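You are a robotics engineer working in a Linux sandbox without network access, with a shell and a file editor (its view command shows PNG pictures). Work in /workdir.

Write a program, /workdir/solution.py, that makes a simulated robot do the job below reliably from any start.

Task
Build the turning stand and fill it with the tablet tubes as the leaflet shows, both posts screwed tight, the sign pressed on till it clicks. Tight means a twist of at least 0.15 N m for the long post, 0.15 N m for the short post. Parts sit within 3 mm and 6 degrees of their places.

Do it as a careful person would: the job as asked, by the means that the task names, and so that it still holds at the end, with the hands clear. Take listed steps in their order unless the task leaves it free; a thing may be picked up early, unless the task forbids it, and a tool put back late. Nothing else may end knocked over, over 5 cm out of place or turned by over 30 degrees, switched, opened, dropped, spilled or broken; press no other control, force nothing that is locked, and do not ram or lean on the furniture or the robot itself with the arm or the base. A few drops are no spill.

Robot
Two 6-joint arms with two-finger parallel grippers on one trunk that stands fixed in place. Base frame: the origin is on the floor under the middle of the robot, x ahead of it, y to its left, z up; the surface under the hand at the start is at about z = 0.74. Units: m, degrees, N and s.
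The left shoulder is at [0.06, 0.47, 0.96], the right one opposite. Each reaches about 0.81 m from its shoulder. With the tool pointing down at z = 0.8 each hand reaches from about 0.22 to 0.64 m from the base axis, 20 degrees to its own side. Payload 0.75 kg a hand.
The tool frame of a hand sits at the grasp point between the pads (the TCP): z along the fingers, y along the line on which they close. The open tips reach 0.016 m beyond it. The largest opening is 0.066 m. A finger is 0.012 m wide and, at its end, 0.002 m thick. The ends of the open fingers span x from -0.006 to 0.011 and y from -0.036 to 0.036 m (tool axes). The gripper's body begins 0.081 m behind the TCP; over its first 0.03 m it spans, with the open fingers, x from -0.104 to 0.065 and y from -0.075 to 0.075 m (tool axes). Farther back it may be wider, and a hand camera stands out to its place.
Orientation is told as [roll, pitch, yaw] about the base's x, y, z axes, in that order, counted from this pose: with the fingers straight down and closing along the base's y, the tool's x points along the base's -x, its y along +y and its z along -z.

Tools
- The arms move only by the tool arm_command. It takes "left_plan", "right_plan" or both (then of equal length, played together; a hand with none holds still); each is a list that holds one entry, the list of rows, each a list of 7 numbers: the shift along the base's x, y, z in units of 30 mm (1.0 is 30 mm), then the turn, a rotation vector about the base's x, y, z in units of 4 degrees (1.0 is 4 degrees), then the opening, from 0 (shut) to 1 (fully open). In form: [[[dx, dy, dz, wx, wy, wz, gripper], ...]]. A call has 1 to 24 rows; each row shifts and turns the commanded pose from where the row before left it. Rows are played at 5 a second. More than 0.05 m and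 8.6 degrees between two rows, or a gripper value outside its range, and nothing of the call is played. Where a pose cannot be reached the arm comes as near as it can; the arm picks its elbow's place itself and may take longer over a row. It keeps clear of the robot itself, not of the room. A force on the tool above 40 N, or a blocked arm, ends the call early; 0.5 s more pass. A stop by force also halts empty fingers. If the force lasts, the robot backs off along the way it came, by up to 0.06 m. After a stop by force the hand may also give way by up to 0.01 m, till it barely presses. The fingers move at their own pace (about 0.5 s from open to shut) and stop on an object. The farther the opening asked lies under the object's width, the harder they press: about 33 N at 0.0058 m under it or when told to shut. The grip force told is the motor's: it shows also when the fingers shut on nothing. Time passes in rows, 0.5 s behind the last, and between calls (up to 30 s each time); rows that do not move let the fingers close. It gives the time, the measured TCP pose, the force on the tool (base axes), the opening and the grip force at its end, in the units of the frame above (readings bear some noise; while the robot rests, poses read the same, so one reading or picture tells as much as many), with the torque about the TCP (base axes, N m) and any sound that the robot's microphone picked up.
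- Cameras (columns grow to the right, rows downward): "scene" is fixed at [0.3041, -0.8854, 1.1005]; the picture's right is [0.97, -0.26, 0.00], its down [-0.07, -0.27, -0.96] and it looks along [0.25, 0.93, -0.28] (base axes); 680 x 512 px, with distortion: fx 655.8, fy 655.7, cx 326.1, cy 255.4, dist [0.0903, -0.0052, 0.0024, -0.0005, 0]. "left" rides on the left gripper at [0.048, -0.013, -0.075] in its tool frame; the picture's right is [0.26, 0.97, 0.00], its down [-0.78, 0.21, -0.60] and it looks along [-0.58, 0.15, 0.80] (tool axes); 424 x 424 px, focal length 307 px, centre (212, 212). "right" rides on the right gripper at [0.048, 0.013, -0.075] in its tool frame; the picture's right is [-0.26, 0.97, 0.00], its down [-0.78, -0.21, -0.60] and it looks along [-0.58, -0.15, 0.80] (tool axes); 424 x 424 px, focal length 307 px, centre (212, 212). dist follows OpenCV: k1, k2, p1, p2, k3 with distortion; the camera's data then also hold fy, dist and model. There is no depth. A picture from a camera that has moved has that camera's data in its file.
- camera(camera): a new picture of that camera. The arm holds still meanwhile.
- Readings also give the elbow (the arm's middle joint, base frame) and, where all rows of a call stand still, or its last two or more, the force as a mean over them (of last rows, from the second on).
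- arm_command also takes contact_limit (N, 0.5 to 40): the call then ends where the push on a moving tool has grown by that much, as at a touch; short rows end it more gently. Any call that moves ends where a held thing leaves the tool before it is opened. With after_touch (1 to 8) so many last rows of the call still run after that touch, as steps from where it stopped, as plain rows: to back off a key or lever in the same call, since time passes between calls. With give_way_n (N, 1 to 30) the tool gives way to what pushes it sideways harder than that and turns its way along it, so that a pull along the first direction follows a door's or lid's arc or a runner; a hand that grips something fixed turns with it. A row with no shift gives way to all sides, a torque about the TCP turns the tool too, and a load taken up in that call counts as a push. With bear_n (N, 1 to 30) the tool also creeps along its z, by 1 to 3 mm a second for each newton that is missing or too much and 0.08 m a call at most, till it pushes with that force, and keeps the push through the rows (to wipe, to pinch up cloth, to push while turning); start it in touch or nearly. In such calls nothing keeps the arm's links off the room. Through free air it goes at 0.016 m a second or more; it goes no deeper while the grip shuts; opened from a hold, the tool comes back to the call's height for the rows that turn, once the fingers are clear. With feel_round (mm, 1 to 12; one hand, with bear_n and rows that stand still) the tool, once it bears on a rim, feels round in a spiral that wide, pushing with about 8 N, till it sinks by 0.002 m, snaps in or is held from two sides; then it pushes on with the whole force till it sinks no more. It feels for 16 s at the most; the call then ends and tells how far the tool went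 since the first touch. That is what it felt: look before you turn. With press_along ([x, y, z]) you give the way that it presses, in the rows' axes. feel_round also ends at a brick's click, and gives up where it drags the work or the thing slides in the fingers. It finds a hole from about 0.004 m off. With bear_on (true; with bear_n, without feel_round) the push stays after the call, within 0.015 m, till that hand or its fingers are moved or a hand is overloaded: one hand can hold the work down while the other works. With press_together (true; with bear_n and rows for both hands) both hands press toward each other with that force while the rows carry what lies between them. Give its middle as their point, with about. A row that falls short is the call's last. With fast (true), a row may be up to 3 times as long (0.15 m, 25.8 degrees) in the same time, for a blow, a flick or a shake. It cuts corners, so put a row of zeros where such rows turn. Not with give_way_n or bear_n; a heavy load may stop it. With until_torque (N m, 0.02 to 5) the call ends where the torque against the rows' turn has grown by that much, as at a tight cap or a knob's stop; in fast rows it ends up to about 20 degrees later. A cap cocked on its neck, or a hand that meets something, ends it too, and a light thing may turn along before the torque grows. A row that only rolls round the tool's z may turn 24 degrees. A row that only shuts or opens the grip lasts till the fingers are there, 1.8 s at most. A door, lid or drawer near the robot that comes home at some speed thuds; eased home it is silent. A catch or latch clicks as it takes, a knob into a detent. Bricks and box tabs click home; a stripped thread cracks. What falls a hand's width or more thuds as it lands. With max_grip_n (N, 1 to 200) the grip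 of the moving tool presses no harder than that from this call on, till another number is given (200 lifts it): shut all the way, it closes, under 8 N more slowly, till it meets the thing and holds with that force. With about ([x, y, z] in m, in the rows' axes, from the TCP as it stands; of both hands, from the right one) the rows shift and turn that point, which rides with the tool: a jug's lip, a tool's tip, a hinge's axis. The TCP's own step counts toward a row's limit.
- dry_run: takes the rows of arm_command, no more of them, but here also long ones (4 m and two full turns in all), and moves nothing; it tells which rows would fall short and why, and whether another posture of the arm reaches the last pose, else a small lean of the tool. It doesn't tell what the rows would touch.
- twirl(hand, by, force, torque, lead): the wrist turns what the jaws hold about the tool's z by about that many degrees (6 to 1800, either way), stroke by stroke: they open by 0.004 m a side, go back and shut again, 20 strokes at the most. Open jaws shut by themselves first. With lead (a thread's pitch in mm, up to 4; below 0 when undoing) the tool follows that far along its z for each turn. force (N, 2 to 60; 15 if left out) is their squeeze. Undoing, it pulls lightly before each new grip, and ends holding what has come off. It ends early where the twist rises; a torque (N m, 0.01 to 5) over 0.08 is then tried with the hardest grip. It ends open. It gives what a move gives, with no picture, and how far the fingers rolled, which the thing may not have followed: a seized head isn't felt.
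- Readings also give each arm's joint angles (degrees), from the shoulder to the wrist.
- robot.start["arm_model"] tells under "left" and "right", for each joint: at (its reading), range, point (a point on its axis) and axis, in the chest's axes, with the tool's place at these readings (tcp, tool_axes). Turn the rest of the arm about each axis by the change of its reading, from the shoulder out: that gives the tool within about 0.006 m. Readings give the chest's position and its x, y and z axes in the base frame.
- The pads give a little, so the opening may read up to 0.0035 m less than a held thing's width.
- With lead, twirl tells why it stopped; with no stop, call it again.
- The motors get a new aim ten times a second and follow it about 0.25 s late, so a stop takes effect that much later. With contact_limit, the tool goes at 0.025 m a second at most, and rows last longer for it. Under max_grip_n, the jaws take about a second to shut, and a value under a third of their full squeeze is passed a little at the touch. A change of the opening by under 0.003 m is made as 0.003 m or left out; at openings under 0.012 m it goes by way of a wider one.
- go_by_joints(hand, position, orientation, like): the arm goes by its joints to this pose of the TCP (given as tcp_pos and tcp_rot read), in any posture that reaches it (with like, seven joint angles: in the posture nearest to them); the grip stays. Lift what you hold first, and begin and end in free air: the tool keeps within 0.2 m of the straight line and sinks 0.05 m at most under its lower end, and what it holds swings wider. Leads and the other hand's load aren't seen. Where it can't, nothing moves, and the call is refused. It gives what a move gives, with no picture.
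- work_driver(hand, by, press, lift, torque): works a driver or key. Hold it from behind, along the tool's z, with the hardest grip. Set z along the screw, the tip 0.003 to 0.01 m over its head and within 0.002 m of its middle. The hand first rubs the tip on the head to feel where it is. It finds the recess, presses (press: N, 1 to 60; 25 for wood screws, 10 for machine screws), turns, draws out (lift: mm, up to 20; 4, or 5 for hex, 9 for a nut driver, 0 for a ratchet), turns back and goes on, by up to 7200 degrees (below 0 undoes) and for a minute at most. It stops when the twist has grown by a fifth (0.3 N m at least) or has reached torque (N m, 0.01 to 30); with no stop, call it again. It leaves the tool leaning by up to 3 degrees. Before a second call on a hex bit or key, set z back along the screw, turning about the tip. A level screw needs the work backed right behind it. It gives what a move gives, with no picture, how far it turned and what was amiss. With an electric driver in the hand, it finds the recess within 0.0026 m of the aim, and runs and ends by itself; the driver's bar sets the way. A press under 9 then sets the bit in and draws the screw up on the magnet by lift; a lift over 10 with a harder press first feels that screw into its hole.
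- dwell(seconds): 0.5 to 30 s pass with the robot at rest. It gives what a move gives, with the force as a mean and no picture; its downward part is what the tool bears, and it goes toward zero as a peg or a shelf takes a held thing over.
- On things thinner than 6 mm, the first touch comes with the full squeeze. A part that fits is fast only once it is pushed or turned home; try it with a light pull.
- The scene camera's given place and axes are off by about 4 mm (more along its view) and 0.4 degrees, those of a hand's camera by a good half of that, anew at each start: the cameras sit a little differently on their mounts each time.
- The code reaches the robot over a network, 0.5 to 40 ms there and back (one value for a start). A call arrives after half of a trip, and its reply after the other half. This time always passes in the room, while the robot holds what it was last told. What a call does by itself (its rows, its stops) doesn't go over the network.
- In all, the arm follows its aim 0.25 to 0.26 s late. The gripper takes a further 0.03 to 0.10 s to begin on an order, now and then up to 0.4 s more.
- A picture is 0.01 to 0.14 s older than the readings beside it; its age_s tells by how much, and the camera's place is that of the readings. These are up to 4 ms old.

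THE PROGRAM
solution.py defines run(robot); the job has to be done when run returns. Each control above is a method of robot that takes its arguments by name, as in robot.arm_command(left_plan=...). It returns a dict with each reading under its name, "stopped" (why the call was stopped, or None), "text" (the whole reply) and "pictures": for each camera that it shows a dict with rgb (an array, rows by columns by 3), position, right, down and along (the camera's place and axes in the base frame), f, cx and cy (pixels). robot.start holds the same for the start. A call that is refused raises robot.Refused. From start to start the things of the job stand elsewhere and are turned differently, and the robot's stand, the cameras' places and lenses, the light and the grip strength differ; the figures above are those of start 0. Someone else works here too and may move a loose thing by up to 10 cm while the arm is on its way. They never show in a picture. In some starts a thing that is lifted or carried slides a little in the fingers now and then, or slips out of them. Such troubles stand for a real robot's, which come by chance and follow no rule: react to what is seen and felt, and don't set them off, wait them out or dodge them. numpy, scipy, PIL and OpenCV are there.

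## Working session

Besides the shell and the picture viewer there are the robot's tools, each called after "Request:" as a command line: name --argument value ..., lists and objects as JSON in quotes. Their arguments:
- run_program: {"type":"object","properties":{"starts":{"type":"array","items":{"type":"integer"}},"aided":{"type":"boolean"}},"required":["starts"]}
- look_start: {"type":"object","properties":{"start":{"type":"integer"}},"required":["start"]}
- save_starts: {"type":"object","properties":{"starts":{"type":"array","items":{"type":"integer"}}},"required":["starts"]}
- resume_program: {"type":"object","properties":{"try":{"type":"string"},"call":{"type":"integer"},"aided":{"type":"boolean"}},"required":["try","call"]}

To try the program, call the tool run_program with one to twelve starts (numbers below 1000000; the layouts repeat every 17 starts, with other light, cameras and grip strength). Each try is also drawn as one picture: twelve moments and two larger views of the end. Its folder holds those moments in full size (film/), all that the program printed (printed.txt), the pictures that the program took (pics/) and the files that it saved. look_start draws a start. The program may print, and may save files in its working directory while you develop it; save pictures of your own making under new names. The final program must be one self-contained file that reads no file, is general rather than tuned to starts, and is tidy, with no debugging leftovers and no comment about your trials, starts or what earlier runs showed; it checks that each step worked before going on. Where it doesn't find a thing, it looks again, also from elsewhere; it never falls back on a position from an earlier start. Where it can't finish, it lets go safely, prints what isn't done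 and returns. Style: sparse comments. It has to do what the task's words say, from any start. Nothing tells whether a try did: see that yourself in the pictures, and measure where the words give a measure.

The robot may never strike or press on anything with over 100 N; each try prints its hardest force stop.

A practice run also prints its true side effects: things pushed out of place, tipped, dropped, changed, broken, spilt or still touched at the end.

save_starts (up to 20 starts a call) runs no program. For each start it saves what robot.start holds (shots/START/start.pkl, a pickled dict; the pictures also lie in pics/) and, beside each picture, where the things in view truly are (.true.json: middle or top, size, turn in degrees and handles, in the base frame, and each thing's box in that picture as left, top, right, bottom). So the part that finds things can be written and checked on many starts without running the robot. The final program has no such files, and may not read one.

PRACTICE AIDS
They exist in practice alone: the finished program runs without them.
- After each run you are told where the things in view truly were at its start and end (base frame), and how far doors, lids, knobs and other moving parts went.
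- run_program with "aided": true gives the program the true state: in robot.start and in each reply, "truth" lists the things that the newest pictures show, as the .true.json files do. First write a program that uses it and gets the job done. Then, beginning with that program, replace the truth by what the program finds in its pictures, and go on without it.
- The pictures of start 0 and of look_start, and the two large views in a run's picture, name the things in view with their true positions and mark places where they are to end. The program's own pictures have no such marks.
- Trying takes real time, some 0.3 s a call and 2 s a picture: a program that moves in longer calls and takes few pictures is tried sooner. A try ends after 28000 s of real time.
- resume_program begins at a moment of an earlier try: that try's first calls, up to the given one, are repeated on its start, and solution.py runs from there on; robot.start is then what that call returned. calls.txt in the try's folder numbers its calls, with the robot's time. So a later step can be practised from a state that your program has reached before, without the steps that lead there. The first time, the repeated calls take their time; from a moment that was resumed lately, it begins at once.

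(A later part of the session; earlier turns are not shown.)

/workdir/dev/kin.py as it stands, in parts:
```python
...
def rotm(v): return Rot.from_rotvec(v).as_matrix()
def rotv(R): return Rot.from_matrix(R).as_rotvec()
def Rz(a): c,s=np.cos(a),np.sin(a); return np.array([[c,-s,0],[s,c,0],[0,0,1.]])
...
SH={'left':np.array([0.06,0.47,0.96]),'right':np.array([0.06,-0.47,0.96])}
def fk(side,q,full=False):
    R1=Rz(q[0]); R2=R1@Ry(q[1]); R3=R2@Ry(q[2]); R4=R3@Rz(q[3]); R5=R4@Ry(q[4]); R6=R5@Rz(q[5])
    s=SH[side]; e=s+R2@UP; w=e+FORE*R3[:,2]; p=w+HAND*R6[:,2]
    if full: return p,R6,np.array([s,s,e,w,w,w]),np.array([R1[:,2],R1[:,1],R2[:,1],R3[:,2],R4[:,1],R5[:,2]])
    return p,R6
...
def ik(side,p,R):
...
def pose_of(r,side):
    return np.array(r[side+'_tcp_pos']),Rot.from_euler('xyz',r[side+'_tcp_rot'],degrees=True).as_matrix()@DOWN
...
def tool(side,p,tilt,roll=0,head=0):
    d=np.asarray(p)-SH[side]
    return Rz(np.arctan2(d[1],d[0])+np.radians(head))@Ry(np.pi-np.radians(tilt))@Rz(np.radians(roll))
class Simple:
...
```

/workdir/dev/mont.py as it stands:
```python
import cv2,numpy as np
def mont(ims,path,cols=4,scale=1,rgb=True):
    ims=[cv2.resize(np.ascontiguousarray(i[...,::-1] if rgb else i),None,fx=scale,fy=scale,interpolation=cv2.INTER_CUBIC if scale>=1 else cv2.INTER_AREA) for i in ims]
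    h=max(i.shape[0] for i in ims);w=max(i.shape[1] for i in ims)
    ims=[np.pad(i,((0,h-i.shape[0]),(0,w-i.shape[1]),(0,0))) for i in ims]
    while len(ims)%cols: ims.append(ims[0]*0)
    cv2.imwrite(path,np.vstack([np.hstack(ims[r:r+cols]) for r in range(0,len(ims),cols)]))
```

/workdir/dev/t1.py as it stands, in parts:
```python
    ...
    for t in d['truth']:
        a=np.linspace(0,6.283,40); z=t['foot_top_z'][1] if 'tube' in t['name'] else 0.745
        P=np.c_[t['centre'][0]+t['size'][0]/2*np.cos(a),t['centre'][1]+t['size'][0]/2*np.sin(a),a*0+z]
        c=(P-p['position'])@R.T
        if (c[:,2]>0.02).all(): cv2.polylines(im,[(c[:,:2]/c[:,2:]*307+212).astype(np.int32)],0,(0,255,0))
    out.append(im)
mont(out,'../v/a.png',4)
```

View /workdir/v/a.png

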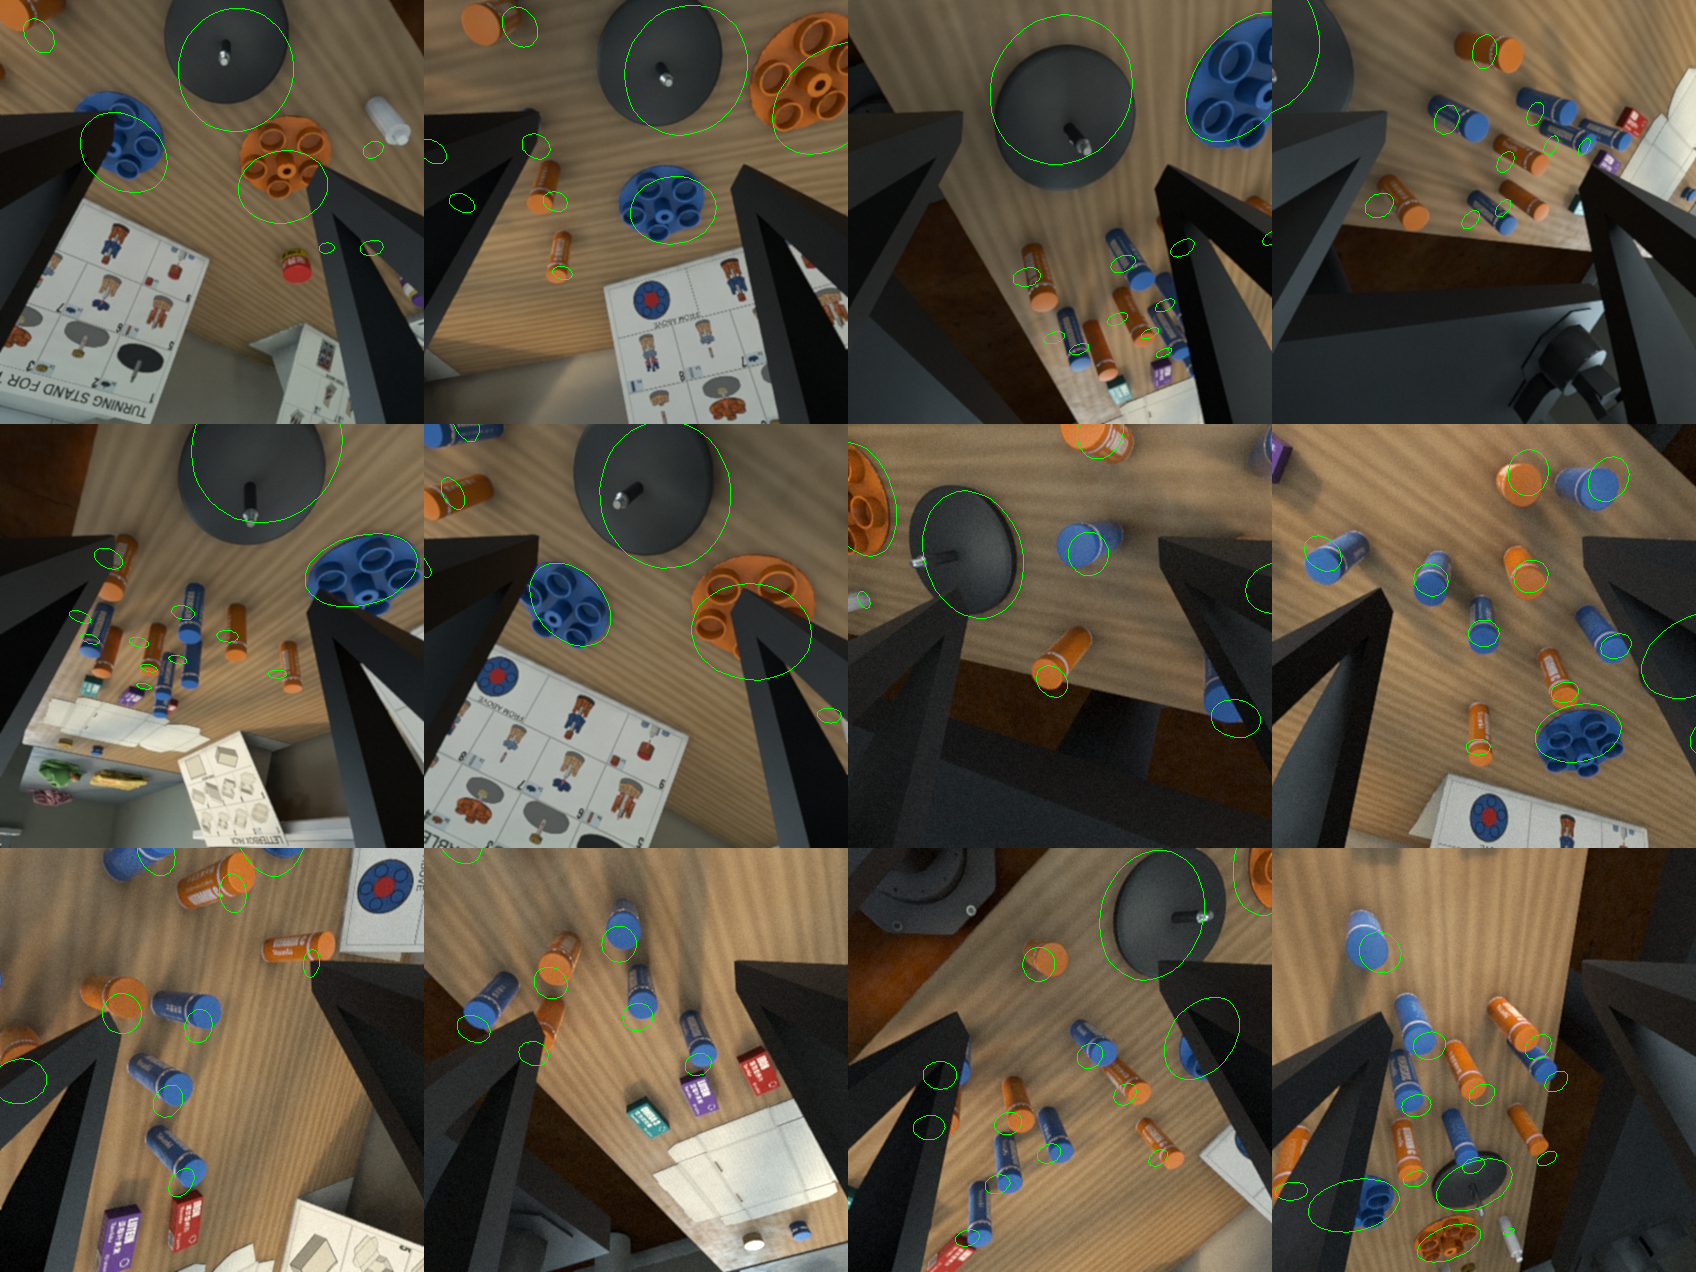

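```bash
cd /workdir/dev; cat > vis.py <<'E'
import cv2, numpy as np
from kin import *
TABLE=0.74
def cups(r): return [(r*np.cos(a),r*np.sin(a)) for a in np.arange(5)*2*np.pi/5]
SHAPES={
 'tube':[(0,0,14.5,0,85,0)],
 'foot':[(0,0,70,0,15,0),(0,0,6,15,75,0)],
 'bearing':[(0,0,18,0,10,6.5)],
 'turntable':[(0,0,66,0,3,0),(0,0,12,3,37,6.5)]+[(x,y,18,3,20,16) for x,y in cups(46)],
 'long':[(0,0,12.5,0,88,0),(0,0,6,88,137,0)],
 'short':[(0,0,12.5,0,78,0),(0,0,6,78,89,0)],
 'sign':[(0,0,25,0,38,0)],
}
class Thing:
    def __init__(s,kind,p,R=None,colour=None):
        s.kind=kind; s.p=np.array(p,float); s.R=np.eye(3) if R is None else R; s.colour=colour
    @property
    def shape(s): return np.array(SHAPES[s.kind])/1000
class View:
    def __init__(s,pic):
        s.rgb=pic['rgb']; s.f=np.array([pic['f'],pic.get('fy',pic['f'])]); s.c=np.array([pic['cx'],pic['cy']])-0.5; s.dist=pic.get('dist')
        s.p=np.array(pic['position']); s.R=Rot.from_matrix(np.array([pic['right'],pic['down'],pic['along']]).T).as_matrix()
        s.lab=cv2.cvtColor(cv2.GaussianBlur(s.rgb.astype(np.float32)/255,(0,0),0.7),cv2.COLOR_RGB2Lab)
        s.mask=np.zeros(s.rgb.shape[:2],np.uint8)
    def project(s,P):
        c=(P-s.p)@s.R; z=np.maximum(c[...,2:],1e-3); x=np.clip(c[...,:2]/z,-3,3)
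        if s.dist is not None:
            k1,k2,p1,p2,_=s.dist; r2=np.minimum((x*x).sum(-1,keepdims=True),1.5)
            x=x*(1+k1*r2+k2*r2*r2+2*(x@[p2,p1])[...,None])+r2*[p2,p1]
        return x*s.f+s.c
    def free(s,uv,m=3):
        h,w=s.mask.shape; i=np.rint(uv).astype(int)
        ok=(i[...,0]>=m)&(i[...,0]<w-m)&(i[...,1]>=m)&(i[...,1]<h-m)
        return ok&(s.mask[i[...,1].clip(0,h-1),i[...,0].clip(0,w-1)]==0)
def sample(img,uv):
    uv=uv.astype(np.float32)
    return cv2.remap(img,uv[...,0],uv[...,1],cv2.INTER_LINEAR,borderMode=cv2.BORDER_REPLICATE)
def hidden(eye,P,things,grow=0.0):
    out=np.zeros(len(P),bool)
    for t in things:
        o=(eye-t.p)@t.R; d=(P-eye)@t.R; L=np.linalg.norm(d,axis=1); d=d/L[:,None]
        a=d[:,0]**2+d[:,1]**2+1e-12; dz=np.where(abs(d[:,2])<1e-9,1e-9,d[:,2])
        for x,y,r,z0,z1,ri in t.shape:
            ox,oy=o[0]-x,o[1]-y; mid=-(ox*d[:,0]+oy*d[:,1])/a; m2=ox*ox+oy*oy-mid*mid*a
            half=np.sqrt(np.maximum((r+grow)**2-m2,0)/a)
            ta,tb=(z0-grow-o[2])/dz,(z1+grow-o[2])/dz
            lo=np.maximum(np.maximum(mid-half,np.minimum(ta,tb)),0); hi=np.minimum(np.minimum(mid+half,np.maximum(ta,tb)),L)
            hit=hi>lo
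            if ri>0:
                h=np.sqrt(np.maximum((ri-grow)**2-m2,0)/a); hit&=~((lo>=mid-h)&(hi<=mid+h))
            out|=hit
    return out
def outline(t,v,others=(),step=4):
    """points, tangents, outward dirs in the thing's frame; tag=(cyl, edge)"""
    eye=(v.p-t.p)@t.R; P=[];T=[];O=[];G=[]
    for k,(x,y,r,z0,z1,ri) in enumerate(t.shape):
        ds=step*np.linalg.norm(eye-[x,y,(z0+z1)/2])/v.f[0]
        for e,(rr,z) in enumerate(((r,z1),(r,z0),(ri,z1))):
            if rr==0 or (e==1 and z0>0): continue
            a=np.linspace(0,2*np.pi,int(np.clip(2*np.pi*rr/ds,12,120)),endpoint=False); c,s=np.cos(a),np.sin(a)
            P.append(np.c_[x+rr*c,y+rr*s,a*0+z]);T.append(np.c_[-s,c,a*0]);O.append(np.c_[c,s,a*0]);G+=[(k,e)]*len(a)
        d=np.hypot(eye[0]-x,eye[1]-y)
        if d>r*1.05:
            n=max(2,int((z1-z0)/ds*d/np.linalg.norm(eye-[x,y,z1]))); z=z0+(z1-z0)*(np.arange(n)+.5)/n
            for sg in (1,-1):
                a=np.arctan2(eye[1]-y,eye[0]-x)+sg*np.arccos(r/d); c,s=np.cos(a)+0*z,np.sin(a)+0*z
                P.append(np.c_[x+r*c,y+r*s,z]);T.append(np.c_[0*z,0*z,0*z+1]);O.append(np.c_[c,s,0*z]);G+=[(k,3)]*n
    P,T,O,G=np.vstack(P),np.vstack(T),np.vstack(O),np.array(G)
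    W=t.p+P@t.R.T; uv=v.project(W)
    ok=v.free(uv)&((W-v.p)@v.R[:,2]>0.02)
    P,T,O,G,W,uv=P[ok],T[ok],O[ok],G[ok],W[ok],uv[ok]
    ok=~hidden(v.p,W,[t],-0.0002)&~hidden(v.p,W,[o for o in others if o is not t],0.002)
    P,T,O,G,W,uv=P[ok],T[ok],O[ok],G[ok],W[ok],uv[ok]
    tn=v.project(W+1e-4*T@t.R.T)-uv; n=np.c_[-tn[:,1],tn[:,0]]; n/=np.linalg.norm(n,axis=1,keepdims=True)+1e-12
    n*=np.sign(((v.project(W+1e-4*O@t.R.T)-uv)*n).sum(1))[:,None]
    return P,uv,n,G,O
def response(v,uv,n,L):
    s=np.arange(-L-1,L+1.01,0.5); tn=np.c_[-n[:,1],n[:,0]]
    pr=sum(sample(v.lab,uv[:,None]+s[None,:,None]*n[:,None]+k*tn[:,None]) for k in(-1.2,0,1.2))/3
    g=pr[:,4:]-pr[:,:-4]
    return s[2:-2],np.linalg.norm(g,axis=2)
def edges(v,uv,n,L):
    s,g=response(v,uv,n,L+1)
    pk=(g[:,1:-1]>=g[:,:-2])&(g[:,1:-1]>g[:,2:])
    sc=pk*np.sqrt(g[:,1:-1])*np.exp(-0.5*(s[1:-1]/L)**2)
    i=sc.argmax(1)+1; k=np.arange(len(i)); a,b,c=g[k,i-1],g[k,i],g[k,i+1]
    off=s[i]+0.25*(a-c)/np.minimum(a-2*b+c,-1e-6)
    return off,(sc.max(1)>0)&(b>2.5),b
def from_truth(T):
    out=[]
    for t in T:
        n=t['name']; k=[k for k in SHAPES if k in n][0] if 'turntable' not in n else 'turntable'
        out.append(Thing(k,[*t['centre'][:2],t['foot_top_z'][0]],Rz(np.radians(t['yaw'])),'orange' if 'orange' in n else 'blue' if 'blue' in n else None))
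    return out
def draw(v,things,scale=1):
    im=cv2.resize(v.rgb,None,fx=scale,fy=scale,interpolation=cv2.INTER_CUBIC)
    for t in things:
        for u in outline(t,v,things,step=3)[1]:
            cv2.circle(im,tuple(np.rint((u+.5)*scale-.5).astype(int)),0 if scale<3 else 1,(0,255,0),-1)
    return im
E
cat > t2.py <<'E'
from vis import *
from mont import *
import pickle,sys,itertools
def fitcam(v,things,use):
    for L in (8,6,4,3,2,2):
        W=[];U=[];N=[]
        for t in use:
            P,uv,n,G,O=outline(t,v,things)
            if len(P)<5: continue
            off,ok,_=edges(v,uv,n,L)
            if t.kind=='turntable' and not FULL: ok&=G[:,0]==0
            W.append((t.p+P@t.R.T)[ok]);U.append((uv+off[:,None]*n)[ok]);N.append(n[ok])
        W,U,N=np.vstack(W),np.vstack(U),np.vstack(N)
        for it in range(3):
            r=((v.project(W)-U)*N).sum(1)
            g=np.stack([((v.project(W+1e-6*e)-U)*N).sum(1)-r for e in np.eye(3)],1)/1e-6
            J=np.c_[-g,-np.cross(W-v.p,g)]; w=1/(1+(r/(L/4))**2)
            H=J.T@(J*w[:,None])+np.diag([1e4]*3+[1]*3); d=-np.linalg.solve(H,J.T@(w*r))
            v.p=v.p+d[:3]; v.R=rotm(d[3:])@v.R
    return np.median(abs(r)),len(r),H
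def coarse(v,things):
    im=cv2.GaussianBlur(v.rgb.astype(np.float32),(0,0),1)+3
    M={'blue':(im[...,2]>1.5*im[...,0]),'orange':(im[...,0]>1.7*im[...,1])&(im[...,0]>70)}
    M={k:cv2.GaussianBlur(np.where(v.mask,0.4,m).astype(np.float32),(0,0),2) for k,m in M.items()}
    pts={k:[] for k in M}
    for t in things:
        if t.kind=='tube': pts[t.colour]+=[t.p+[0,0,z] for z in (0,.02,.04,.06,.085)]
        if t.kind=='turntable': pts[t.colour]+=[t.p+[.06*np.cos(a),.06*np.sin(a),.003] for a in np.arange(12)*.5236]
    g=np.radians(np.array(list(itertools.product(np.arange(-9,9.1,.75),np.arange(-9,9.1,.75),np.arange(-6,6.1,1.5)))))
    Rs=v.R@Rot.from_rotvec(g).as_matrix(); sc=0
    for k in M:
        c=np.einsum('nj,gjk->gnk',np.array(pts[k])-v.p,Rs); uv=c[...,:2]/np.maximum(c[...,2:],.01)*v.f+v.c
        sc=sc+np.where((abs(uv-212)<210).all(-1),sample(M[k],uv),0.4).sum(1)
    v.R=Rs[sc.argmax()]
FULL=False
def fingermask(log,side):
    m=np.percentile([e['pic']['rgb'][...,0].astype(int)-e['pic']['rgb'][...,2] for e in log if e['cam']==side],85,axis=0)<22
    return cv2.dilate(cv2.morphologyEx(m.astype(np.uint8),cv2.MORPH_OPEN,np.ones((3,3))),np.ones((9,9)))
if __name__=='__main__':
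  for st in (0,3,9):
    d=pickle.load(open(f'../runs/004_start{st}/log.pkl','rb')); things=from_truth(d['truth']); out=[];ims=[]
    FM={s:fingermask(d['log'],s) for s in SH}
    for e in d['log']:
        if e['cam']=='scene': continue
        v=View(e['pic']); v.mask=FM[e['side']]; p0,R0=v.p,v.R
        coarse(v,things); m,n,H=fitcam(v,things,[t for t in things if t.kind in('tube','turntable','foot')])
        out.append(dict(side=e['side'],r=e['r'],cmd=e['cmd'],p0=p0,R0=R0,v=v,m=m,n=n,H=H)); ims.append(draw(v,things,2))
    pickle.dump((out,things),open(f'fit{st}.pkl','wb'))
    print(st,np.round([o['m'] for o in out],2))
  mont([ims[i] for i in (1,7,13,31,43,49)],'../v/a.png',3,0.75)
E
time python3 t2.py
```

```text
0 [0.3  0.3  0.29 0.52 0.52 0.49 0.5  0.54 0.51 0.46 0.47 0.44 0.46 0.51
 0.45 0.43 0.53 0.34 0.48 0.54 0.39 0.49 0.48 0.5  0.51 0.5  0.5  0.6
 0.54 0.38 0.64 0.36 0.48 0.49 0.24 0.26 0.49 0.36 0.39 0.51 0.53 0.42
 0.47 0.51 0.47 0.48 0.46 0.46 0.43 0.67 0.52 0.5  0.41 0.59 0.46 0.45
 0.54 0.5  0.37 0.3  0.47 0.5  0.51 0.48 0.49 0.47 0.5  0.51 0.5  0.6
 0.29 0.5 ]
3 [0.33 0.34 0.29 0.38 0.38 0.44 0.43 0.41 0.42 0.48 0.5  0.51 0.39 0.61
 0.42 0.44 0.5  0.39 0.5  0.5  0.45 0.4  0.42 0.47 0.45 0.47 0.44 0.43
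 0.63 0.36 0.43 0.41 0.54 0.47 0.21 0.24 0.52 0.45 0.46 0.47 0.52 0.49
 0.57 0.51 0.91 0.54 0.45 0.45 0.45 0.44 0.35 0.47 0.79 0.41 0.43 0.38
 0.43 0.43 0.47 0.51 0.44 0.51 0.46 0.48 0.44 0.5  0.52 0.49 0.47 0.48
 0.42 0.5 ]
9 [0.23 0.29 0.21 0.47 0.39 0.48 1.03 0.42 0.51 0.48 0.54 0.49 0.4  0.53
 0.44 0.48 0.52 0.45 0.48 0.51 0.45 0.51 0.45 0.49 0.56 0.46 0.49 0.49
 0.75 0.28 0.51 0.71 0.48 0.52 0.46 0.23 0.46 0.62 0.58 0.44 0.39 0.47
 0.51 0.5  0.32 0.51 0.45 0.36 0.37 0.91 0.34 0.42 0.55 0.38 0.34 0.3
 0.44 0.54 0.57 0.38 0.23 0.45 0.4  0.47 0.45 0.59 0.46 0.46 0.45 0.52
 0.63 0.42]
real	0m41.845s
user	0m40.270s
sys	0m2.197s
```

View /workdir/v/a.png

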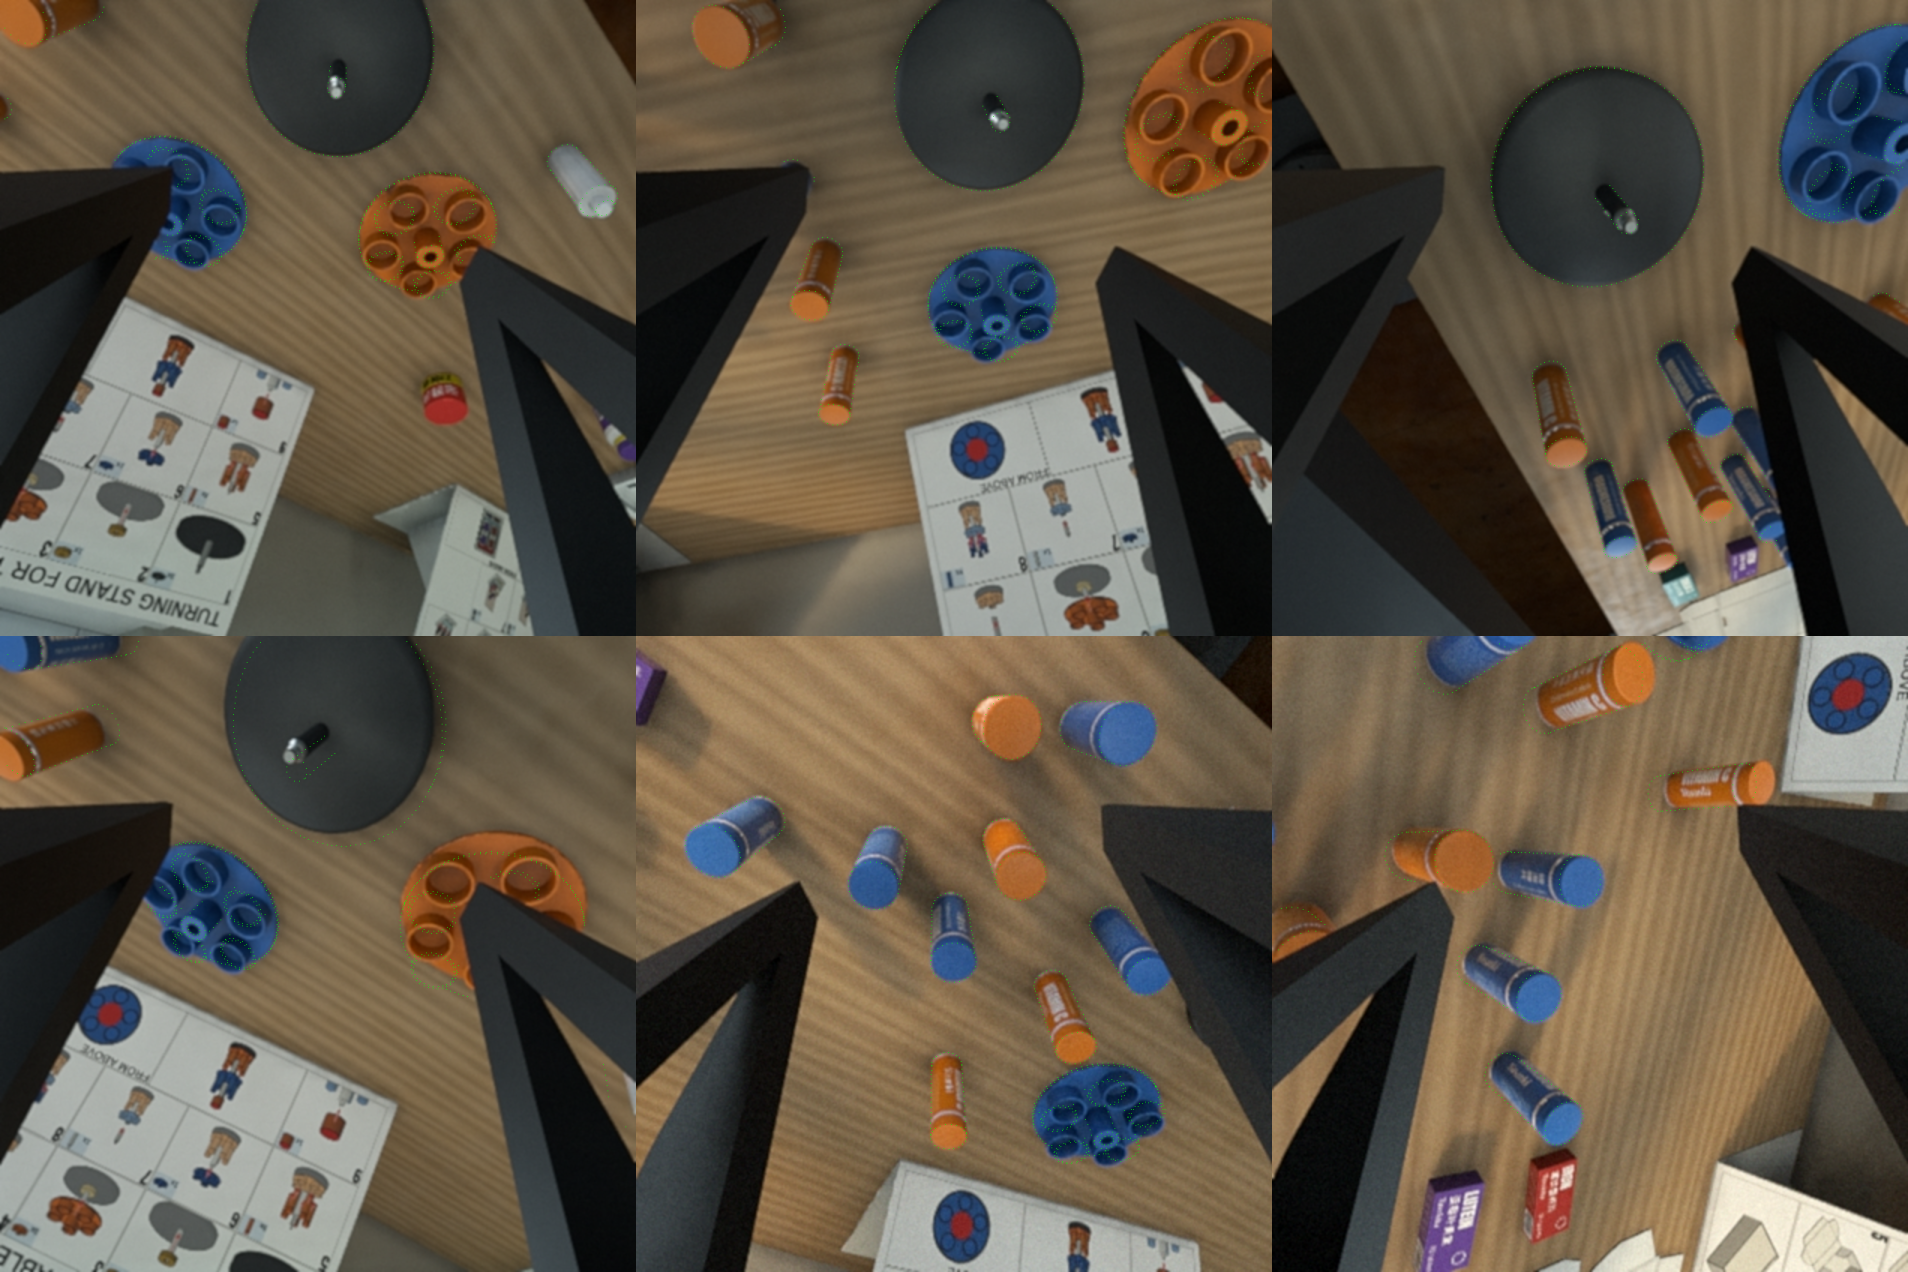

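```bash
cd /workdir/dev; cat > t3.py <<'E'
from vis import *
import pickle,sys
np.set_printoptions(precision=1,suppress=True,linewidth=200,floatmode='fixed',sign=' ')
for st,side in ((9,'left'),(0,'right')):
    out,things=pickle.load(open(f'fit{st}.pkl','rb'))
    print(st,side)
    for o in out:
        if o['side']!=side or o['m']>.56: continue
        p,R=pose_of(o['r'],side); q=ik(side,p,R)
        dR=o['v'].R@o['R0'].T; pt=o['v'].p+dR@(p-o['p0']); qt=ik(side,pt,dR@R)
        print(np.degrees(q).round().astype(int),'dq',np.degrees(qt-q),'dp',(pt-p)*1000,'dw',np.degrees(rotv(dR)),'cam',R.T@(o['p0']-p)*1000)
E
python3 t3.py
```

```text
9 left
[ -30   15   94  -11   34 -140] dq [-0.0  2.6 -3.5  2.6  4.7  4.9] dp [  4.0   1.1 -10.3] dw [ 5.9  0.3 -5.6] cam [ 47.3 -12.7 -74.4]
[-51  18  65   2  92 -82] dq [ 1.5  2.4 -4.1  2.5  4.4  5.9] dp [ 16.0  13.0   2.0] dw [ 4.2 -0.3 -3.7] cam [ 47.6 -12.8 -74.7]
[-47  19  71   1  94 -71] dq [ 1.2  1.5 -2.6  2.9  3.4  5.8] dp [ 13.2  14.3   2.7] dw [ 3.4  0.1 -4.4] cam [ 47.5 -12.7 -74.4]
[-57  20  75   0  80 -66] dq [ 0.8  1.9 -3.6  3.0  4.4  5.4] dp [ 14.0   9.3   3.0] dw [ 4.3 -1.2 -4.8] cam [ 47.7 -13.0 -74.3]
[-53  16  82 -20  45 -60] dq [-0.0  2.5 -3.4  3.5  4.3  4.2] dp [  5.2   1.4 -10.5] dw [ 5.2 -3.2 -5.1] cam [ 47.5 -12.3 -74.4]
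[-49  -5 110   5  53 -52] dq [ 0.9  2.1 -2.7  2.3  3.3  6.0] dp [12.0  6.5 -1.2] dw [ 5.4 -1.3 -4.9] cam [ 48.0 -12.5 -74.4]
[-53  22  63   0  94 -29] dq [ 0.4  2.8 -4.4  3.3  4.5  4.9] dp [ 12.3   7.9   0.3] dw [ 4.4 -0.7 -4.0] cam [ 47.2 -12.4 -74.6]
[-49   1 110 -20  44  -9] dq [-0.6  2.4 -3.1  4.3  4.1  3.5] dp [ 3.4  0.8 -6.5] dw [ 5.1 -2.2 -6.3] cam [ 47.7 -12.0 -74.4]
[-39  -5 105   2  70   9] dq [-0.3  3.2 -3.9  3.4  4.3  4.4] dp [ 10.6   4.2   0.4] dw [ 5.6  0.4 -5.0] cam [ 47.5 -12.5 -74.3]
[-48   2  96  -2  72  34] dq [-0.6  2.7 -3.5  3.9  4.3  4.0] dp [ 8.1  3.8 -0.9] dw [ 5.6 -0.9 -5.1] cam [ 47.5 -12.4 -74.3]
[-48   2 107 -10  56  51] dq [-1.2  2.1 -2.8  4.5  4.0  3.0] dp [ 2.8  2.4 -3.6] dw [ 5.4 -1.6 -6.0] cam [ 47.9 -12.4 -74.0]Traceback (most recent call last):
  File "/workdir/dev/t3.py", line 11, in <module>
    print(np.degrees(q).round().astype(int),'dq',np.degrees(qt-q),'dp',(pt-p)*1000,'dw',np.degrees(rotv(dR)),'cam',R.T@(o['p0']-p)*1000)
                                                            ~~^~
TypeError: unsupported operand type(s) for -: 'NoneType' and 'float'
```

```bash
cd /workdir/dev; cat > t3.py <<'E'
from vis import *
import pickle,sys
from scipy.optimize import least_squares
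np.set_printoptions(precision=2,suppress=True,linewidth=200,floatmode='fixed',sign=' ')
def grav(side,q):
    p,R,P,A=fk(side,q,True)
    ms=[(0.8,(P[1]+2*P[2])/3,1),(0.8,P[2]+(P[3]-P[2])*.35,2),(0.32,P[2]+(P[3]-P[2])*.84,3),(0.9,P[3]+R@[-0.012,0,0.085],5)]
    return np.array([sum(np.dot(A[j],np.cross(c-P[j],[0,0,-9.81*m])) for m,c,k in ms if k>=j) for j in range(6)])
D=np.radians
def model(name,x,o):
    side,q,tau=o['side'],o['q'],o['tau']
    mp,mR=x[:3]*1e-3,rotm(D(x[3:6]))
    x=x[6:]
    if name=='off': p,R=fk(side,q+D(x[:6]))
    if name=='offg': p,R=fk(side,q+D(x[:6])+D(np.r_[0,x[6:10],0])*tau)
    if name=='offgb': p,R=fk(side,q+D(x[:6])+D(np.r_[0,x[6:10],0])*tau+D(np.r_[0,0,0,x[10:13]])*np.tanh(tau/.05))
    if name=='gain': p,R=fk(side,q+D(x[:6])+D(x[6:12])*q)
    if name=='split': p=fk(side,q+D(x[:6]))[0]; R=fk(side,q+D(x[6:12]))[1]
    if name=='world':
        p,R=fk(side,q+D(x[:6])); R=rotm(D(x[6:9]))@R; p=p+x[9:12]*1e-3
    if name=='base':
        p,R=fk(side,q+D(x[:6])); B=rotm(D(x[6:9])); R=B@R; p=SH[side]+B@(p-SH[side])+x[9:12]*1e-3
    return p+R@(o['cp']+mp),R@mR@o['cR']
def res(x,name,O,raw=False):
    r=[]
    for o in O:
        p,R=model(name,x,o); e=np.r_[o['v'].p-p,rotv(o['v'].R@R.T)]
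        r.append(e if raw else o['S']@e)
    return np.array(r) if raw else np.r_[np.concatenate(r),x*0.05]
def load(st,side):
    out,things=pickle.load(open(f'fit{st}.pkl','rb'))
    O=[o for o in out if o['side']==side and o['m']<.56 and o['n']>150]
    for o in O:
        p,R=pose_of(o['r'],side); o['q']=ik(side,p,R); o['tau']=grav(side,o['q']); o['cp']=R.T@(o['p0']-p); o['cR']=R.T@o['R0']
        C=np.linalg.inv(o['H'])*4+np.diag([.0005**2]*3+[D(.1)**2]*3); o['S']=np.linalg.cholesky(np.linalg.inv(C)).T
    return O
if __name__=='__main__':
 for st in (0,3,9):
  for side in SH:
    O=load(st,side); print(st,side,len(O))
    for name,n in (('off',6),('offg',10),('offgb',13),('gain',12),('split',12),('world',12),('base',12)):
        s=least_squares(res,np.zeros(6+n),args=(name,O),loss='soft_l1',max_nfev=15)
        e=res(s.x,name,O,True)
        print('  %6s %5.0f'%(name,s.cost),'%.1f mm %.2f deg'%(np.median(np.linalg.norm(e[:,:3],axis=1))*1e3,np.degrees(np.median(np.linalg.norm(e[:,3:],axis=1)))),s.x)
E
time python3 t3.py
```

```text
0 left 33
     off    73 4.1 mm 0.37 deg [ 2.66  4.63  0.14 -0.27  0.07  6.40  0.70 -0.84  0.86 -2.25 -1.08 -7.63]
    offg    61 3.6 mm 0.38 deg [ 2.15  3.34  1.50 -0.30  0.11  5.19  0.76 -1.57  2.50 -2.30 -1.21 -6.38  0.07 -0.34  0.30  0.63]
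   offgb    61 3.7 mm 0.39 deg [ 1.64  0.67  1.60 -0.29  0.10  2.03  0.75 -1.57  2.53 -2.29 -1.20 -3.23  0.06 -0.34  0.04  0.65  0.05 -0.01 -0.04]
    gain    55 3.5 mm 0.40 deg [ 1.29  1.84  2.59 -0.26  0.16  3.06  1.01 -1.36  0.91 -2.31 -0.72 -4.24  0.32  0.66  0.08 -0.24 -0.20  0.03]
   split    68 4.3 mm 0.38 deg [ 2.07  3.27 -1.15 -0.27  0.13  4.84  0.92 -0.45  0.53 -2.73 -0.50  0.00  0.56 -0.11 -0.10 -2.24 -0.97 -6.25]
   world    46 3.3 mm 0.40 deg [ 0.24  0.10  1.70 -0.24  0.24  0.65  0.64 -0.06  0.34 -2.06 -1.27 -1.98 -0.38 -0.09 -0.03 -3.72  3.56  3.63]
    base    43 3.3 mm 0.41 deg [ 0.22  0.30  1.40 -0.24  0.25  0.84  0.30  0.31  0.28 -2.07 -1.33 -2.18 -0.55 -0.25  0.30 -3.71  3.77  1.56]
0 right 33
     off    97 2.3 mm 0.34 deg [ 4.04 -2.87 -1.11 -0.23 -0.13 -6.26  1.05 -0.23  0.15 -1.70 -0.86  7.82]
    offg    83 2.2 mm 0.37 deg [ 3.80 -2.09 -1.21 -0.23 -0.14 -5.41  1.05 -0.49  1.57 -1.70 -0.89  6.96  0.03 -0.31  0.36 -0.06]
   offgb    83 2.2 mm 0.37 deg [ 3.78 -1.55 -1.04 -0.23 -0.17 -4.81  1.05 -0.52  1.47 -1.70 -0.89  6.36  0.03 -0.29  0.45  0.12  0.00 -0.04 -0.08]
    gain    83 2.1 mm 0.43 deg [ 1.11  5.95 -0.54 -0.24 -0.12  3.83  0.88 -0.44  0.38 -1.67 -0.77 -2.33  0.23  0.21 -0.09 -0.25 -0.05  0.03]
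   split    82 2.1 mm 0.29 deg [  4.80 -12.20  -1.51  -0.17  -0.07 -16.81   1.16  -0.09   0.02  -1.76  -0.65   0.00   0.53  -0.01  -0.00  -1.74  -1.03  17.86]
   world    38 1.5 mm 0.24 deg [ 2.41  2.31 -1.51 -0.17 -0.11 -0.15  0.49  0.23 -0.33 -1.57 -1.07  1.17 -0.23 -0.05  0.03 -5.74  1.60  0.42]
    base    39 1.3 mm 0.22 deg [ 1.97  3.76 -1.73 -0.16 -0.11  1.48  0.26  0.21 -0.33 -1.67 -1.02 -0.46 -0.13 -0.02  0.25 -5.67  1.65  0.51]
3 left 34
     off    61 2.1 mm 0.24 deg [ 0.02 -0.80  1.54 -0.10 -0.03  0.17 -0.68 -0.29  0.22  1.40 -0.38  0.17]
    offg    53 1.9 mm 0.26 deg [-0.04  0.04  2.56 -0.12 -0.04  1.24 -0.65 -0.75  1.02  1.35 -0.39 -0.89  0.04 -0.17  0.59  0.35]
   offgb    53 1.9 mm 0.26 deg [-0.13 -0.35  2.63 -0.12 -0.05  0.78 -0.65 -0.75  0.96  1.35 -0.38 -0.43  0.04 -0.15  0.42  0.47  0.03 -0.04 -0.02]
    gain    52 1.8 mm 0.26 deg [-0.27 -0.40  2.94 -0.11  0.01  0.62 -0.55 -0.57  0.18  1.35 -0.13 -0.29  0.14  0.39  0.06 -0.37 -0.10  0.03]
   split    54 1.9 mm 0.21 deg [ 0.41  1.32  0.23 -0.09 -0.01  2.62 -0.50  0.13 -0.19  0.90  0.26 -0.00 -0.58 -0.16 -0.16  1.42 -0.19 -2.21]
   world    42 1.3 mm 0.17 deg [-0.17  0.89  0.30 -0.02  0.04  1.08 -0.33  0.13 -0.42  1.32 -0.11 -0.58 -0.04 -0.22 -0.15 -4.02 -0.50 -1.79]
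    base    42 1.3 mm 0.17 deg [-0.17  1.36  0.13 -0.03  0.05  1.65 -0.20  0.29 -0.46  1.38 -0.16 -1.07 -0.15 -0.23 -0.20 -3.84 -0.08 -3.05]
3 right 33
     off    50 1.6 mm 0.27 deg [ -1.44  10.84  -1.44  -0.01   0.24  12.38  -0.78   0.53  -0.84   1.58   1.56 -14.23]
    offg    41 1.3 mm 0.30 deg [ 0.79  5.85 -1.48  0.03  0.26  6.30 -0.78  0.77 -1.67  1.59  1.58 -8.14 -0.03  0.18 -0.28  0.07]
   offgb    39 1.2 mm 0.32 deg [ 0.98  5.13 -1.75  0.03  0.29  5.44 -0.79  0.81 -1.61  1.60  1.58 -7.30 -0.03  0.16 -0.37 -0.13 -0.01  0.04  0.09]
    gain    39 1.4 mm 0.28 deg [ 2.03  2.63 -1.78  0.04  0.24  2.45 -0.65  0.65 -0.83  1.57  1.59 -4.28 -0.17 -0.29 -0.03  0.14 -0.05 -0.00]
   split    49 1.5 mm 0.28 deg [ 0.30  6.98 -0.98  0.01  0.24  7.70 -0.80  0.38 -0.70  1.65  1.34  0.00 -0.87 -0.12 -0.11  1.59  1.51 -9.63]
   world    32 1.3 mm 0.26 deg [ 3.45 -2.96 -1.10  0.03  0.24 -4.01 -0.57  0.31 -0.35  1.65  1.53  2.24  0.05 -0.22 -0.12  2.95  0.08  1.53]
    base    29 1.3 mm 0.25 deg [ 3.07 -1.43 -1.13  0.01  0.25 -2.19 -0.30  0.61 -0.40  1.68  1.48  0.53  0.13 -0.46 -0.30  2.65 -0.08  0.18]
9 left 32
     off   192 4.2 mm 0.50 deg [-3.99  1.73 -0.81  0.30  0.17  0.17 -0.71  1.85 -2.21  4.13  3.40  3.55]
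    offg   168 3.8 mm 0.43 deg [-2.90  2.04 -0.35  0.22  0.05  1.37 -0.63  2.70 -0.64  4.12  3.42  2.42 -0.10 -0.43 -0.42  0.94]
   offgb   162 3.8 mm 0.43 deg [-3.37  2.29 -0.71  0.25  0.15  1.33 -0.62  2.64 -0.85  4.09  3.38  2.48 -0.09 -0.36 -0.52  1.00 -0.02 -0.04  0.24]
    gain   152 3.4 mm 0.42 deg [-2.29  4.10 -3.39  0.30  0.08  3.27 -1.27  2.41 -2.89  4.19  2.89  0.40 -0.68 -0.56  0.29  0.44  0.33 -0.07]
   split   181 4.5 mm 0.42 deg [-3.53  2.79  0.93  0.25  0.15  1.98 -1.01  1.06 -1.24  5.00  1.99  0.00 -0.72 -0.08 -0.08  4.08  3.30  1.74]
   world   141 3.7 mm 0.42 deg [-2.85  1.86 -0.02  0.23  0.08  1.26 -0.83  1.11 -1.24  4.05  3.28  2.17  0.09 -0.10 -0.17  4.41 -2.66  0.66]
    base   116 2.4 mm 0.41 deg [-2.37  1.77 -0.72  0.09  0.05  2.96 -0.62 -0.08 -0.16  4.06  3.09  0.23  0.35  0.33 -0.64 11.42 -3.51  0.92]
9 right 25
     off    95 3.2 mm 0.44 deg [ -9.31  14.00  -3.27  -0.11   0.32  19.54  -1.27   0.64  -0.75   1.95   2.13 -19.98]
    offg    72 2.6 mm 0.40 deg [ -7.33  11.37  -3.76  -0.11   0.29  15.88  -1.27   1.25  -3.01   1.97   2.17 -16.31  -0.06   0.49  -0.90  -0.34]
   offgb    69 2.6 mm 0.42 deg [ -7.04  10.49  -3.88  -0.10   0.33  14.70  -1.27   1.28  -2.99   1.97   2.18 -15.16  -0.06   0.49  -0.81  -0.77  -0.03   0.10   0.13]
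    gain    71 2.4 mm 0.42 deg [-4.48  6.95 -4.81 -0.07  0.24  9.59 -0.94  1.04 -1.01  1.95  1.71 -9.98 -0.46 -0.48  0.10  0.44  0.22 -0.05]
   split    77 2.5 mm 0.25 deg [-4.09  4.97 -1.10 -0.13  0.22  7.42 -1.64  0.06 -0.25  2.62  1.27 -0.00 -0.65  0.10  0.10  1.98  1.95 -7.24]
   world    29 1.7 mm 0.24 deg [-2.10 -0.24 -1.35 -0.11  0.21 -0.23 -0.73  0.01  0.31  2.08  2.00  0.64 -0.02 -0.18  0.33  7.34 -0.76  3.04]
    base    31 1.6 mm 0.23 deg [-1.79 -1.67 -1.15 -0.09  0.22 -2.24 -0.29  0.04  0.28  2.02  1.97  2.47  0.02 -0.11 -0.30  7.72 -1.54  2.52]
real	0m28.893s
user	0m28.457s
sys	0m0.596s
```

```bash
cd /workdir; cat >> dev/kin.py <<'E'
def mount(side):
    sg=1 if side=='left' else -1
    R=Rot.from_matrix(np.array([[0.2568*sg,0.9665,0],[-0.775,0.206*sg,-0.5974],[-0.5773,0.1534*sg,0.802]]).T).as_matrix()
    return np.array([0.0476,-0.0126*sg,-0.0745]),R
def lookpose(side,eye,at,roll=0):
    eye=np.array(eye,float); z=np.array(at)-eye; z/=np.linalg.norm(z)
    x=np.cross([0,0,1.],z); x/=np.linalg.norm(x); C=np.array([x,np.cross(z,x),z]).T@Rz(np.radians(roll))
    mp,mR=mount(side); R=C@mR.T
    return eye-R@mp,R
E
cd dev; python3 -c "
from vis import *
import pickle
d=pickle.load(open('../shots/3/start.pkl','rb')); v=View(d['pictures']['scene'])
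from scipy.optimize import least_squares
print(least_squares(lambda x:v.project(np.array([*x,.778]))-[151,391],[.5,.4]).x)
for side,e,a in [('right',(.38,-.10,1.13),(.42,.12,.98)),('right',(.33,-.10,1.03),(.42,.12,.97)),('left',(.50,.10,.87),(.559,-.003,.80)),('left',(.5,.28,.87),(.574,.211,.78)),('left',(.50,.42,.85),(.58,.42,.77)),('left',(.25,.45,.85),(.329,.438,.77)),('right',(.45,-.25,.93),(.539,-.205,.83))]:
    p,R=lookpose(side,e,a); q=ik(side,p,R); print(p.round(3),R[:,2].round(2),None if q is None else np.degrees(q).round())
"
```

```text
[0.60095869 0.4375255 ]
[ 0.393 -0.03   1.076] [ 0.06  0.33 -0.94] [ 49.  30.  45.  10.  88. -44.]
[ 0.362 -0.021  1.003] [ 0.24  0.58 -0.78] [ 53.  14.  92.  16.  38. -39.]
[0.537 0.036 0.82 ] [ 0.19 -0.34 -0.92] [-40.  56.  49.  -9.  54.  39.]
[0.546 0.237 0.807] [ 0.15 -0.14 -0.98] [-24.  40.  79.  -5.  50.  36.]
[0.559 0.42  0.783] [ 0.14  0.   -0.99] [-6. 38. 88.  1. 45.  8.]
[0.309 0.441 0.783] [ 0.14 -0.02 -0.99] [ -6.   6. 148.  -1.  17.  18.]
[ 0.503 -0.223  0.863] [ 0.13  0.06 -0.99] [ 29.  31.  84.  -0.  57. -12.]
```

```bash
cd /workdir; cat > solution.py <<'E'
import sys; sys.path.insert(0,'/workdir/dev')
from kin import *
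import pickle,time
D=np.radians
CAL={'left':([-0.20,0.29,-0.46,1.38,-0.16,0.5],[-0.15,-0.23,-0.20],[-3.84,-0.08,-3.05]),'right':([-0.30,0.61,-0.40,1.68,1.48,-1.6],[0.13,-0.46,-0.30],[2.65,-0.08,0.18])}
BAND=D([.22,.35,.7,.3,.3,.25])
def run(robot):
    log=[]
    A={s:Simple(robot,s) for s in ('left','right')}; last=[robot.start]
    def snap(cam,tag):
        c=robot.camera(camera=cam)
        log.append(dict(tag=tag,side=cam,cam=cam,r={k:v for k,v in last[0].items() if k not in('pictures','text','truth')},pic=c['pictures'][cam],truth=c.get('truth')))
    def go(side,p,R,g=None,**k):
        off,b,t=CAL[side]; B=rotm(D(b)); a=A[side]
        q=ik(side,SH[side]+B.T@(np.array(p)-np.array(t)/1000-SH[side]),B.T@R)-D(off)
        d=q-ik(side,*pose_of(last[0],side))
        last[0]=r=a.go(*fk(side,q+BAND*np.clip(d/D(.3),-1,1)),g=g,hold=1,**k)
        print(side,np.degrees(q-ik(side,*pose_of(r,side))).round(2),r[side+'_width'],r[side+'_gripper_force'],r[side+'_contact_force'])
    def grip(side,g,**k):
        a=A[side]; a.g=g; last[0]=r=robot.arm_command(**{side+'_plan':[[[0]*6+[g]]*2]},**k); print('grip',g,r[side+'_width'],r[side+'_gripper_force'])
    def down(side,p,roll=0,tilt=0,**k): go(side,p,tool(side,p,tilt,roll),**k)
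    down('left',[.39,.2,1.03])
    go('right',*lookpose('right',(.33,-.12,1.12),(.42,.16,.99)))
    for g in (1,0):
        for roll in np.arange(-165,166,22)*(1 if g else -1):
            down('left',[.42,.16,.93],roll,g=g); snap('right','hull'); 
    go('right',*lookpose('right',(.33,-.10,.99),(.45,.16,1.0)))
    for roll in np.arange(-165,166,22):
        down('left',[.45,.16,.95],roll,g=1); snap('right','hull2')
    down('left',[.42,.16,1.0],0)
    for g in (1,.8,.6,.4,.2,0,1):
        grip('left',g); snap('left','finger'); grip('right',g); snap('right','finger')
    down('right',[.33,-.4,1.05])
    for tag,e,a in [('foot',(.47,.09,.92),(.559,-.003,.83)),('foot',(.45,.12,.86),(.559,-.003,.84)),('tt',(.5,.24,.89),(.574,.211,.81)),('tt',(.47,.24,.85),(.574,.211,.81))]:
        p,R=lookpose('left',e,a); go('left',p+[0,0,.05],R); go('left',p,R); snap('left',tag); go('left',p+[0,0,.05],R)
    down('left',[.5,.25,1.0],0)
    go('right',*lookpose('right',(.36,-.04,.92),(.40,.10,1.02)))
    for tag,p,roll in (('sign',[.601,.4375,.768],0),('long',[.428,.375,.826],0),('orange',[.357,.248,.776],0)):
        p=np.array(p)
        down('left',[p[0],p[1],1.0],roll); down('left',p+[0,0,.08],roll); snap('left',tag); down('left',p+[0,0,.04],roll); snap('left',tag)
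        down('left',p,roll,step=.01); snap('left',tag); grip('left',0); snap('left',tag)
        down('left',p+[0,0,.03],roll);down('left',[p[0],p[1],1.0],roll); snap('left',tag)
        h=p[2]-.74
        for tilt in (0,35):
            c=np.array([.40,.10,.99]); R=tool('left',c,tilt,0,-15); go('left',c-h*R[:,2],R); snap('right',tag+'_under')
        down('left',[p[0],p[1],1.0],roll); down('left',p+[0,0,.03],roll); down('left',p,roll,step=.01); grip('left',1); down('left',p+[0,0,.04],roll); down('left',p+[0,0,.08],roll); down('left',[p[0],p[1],1.0],roll)
    down('left',[.329,.438,.85],0); snap('left','bearing');down('left',[.329,.438,.95],0)
    pickle.dump(dict(log=log,truth=robot.start.get('truth'),start=robot.start),open('log.pkl','wb'))
E
```

```text
(no output)
```

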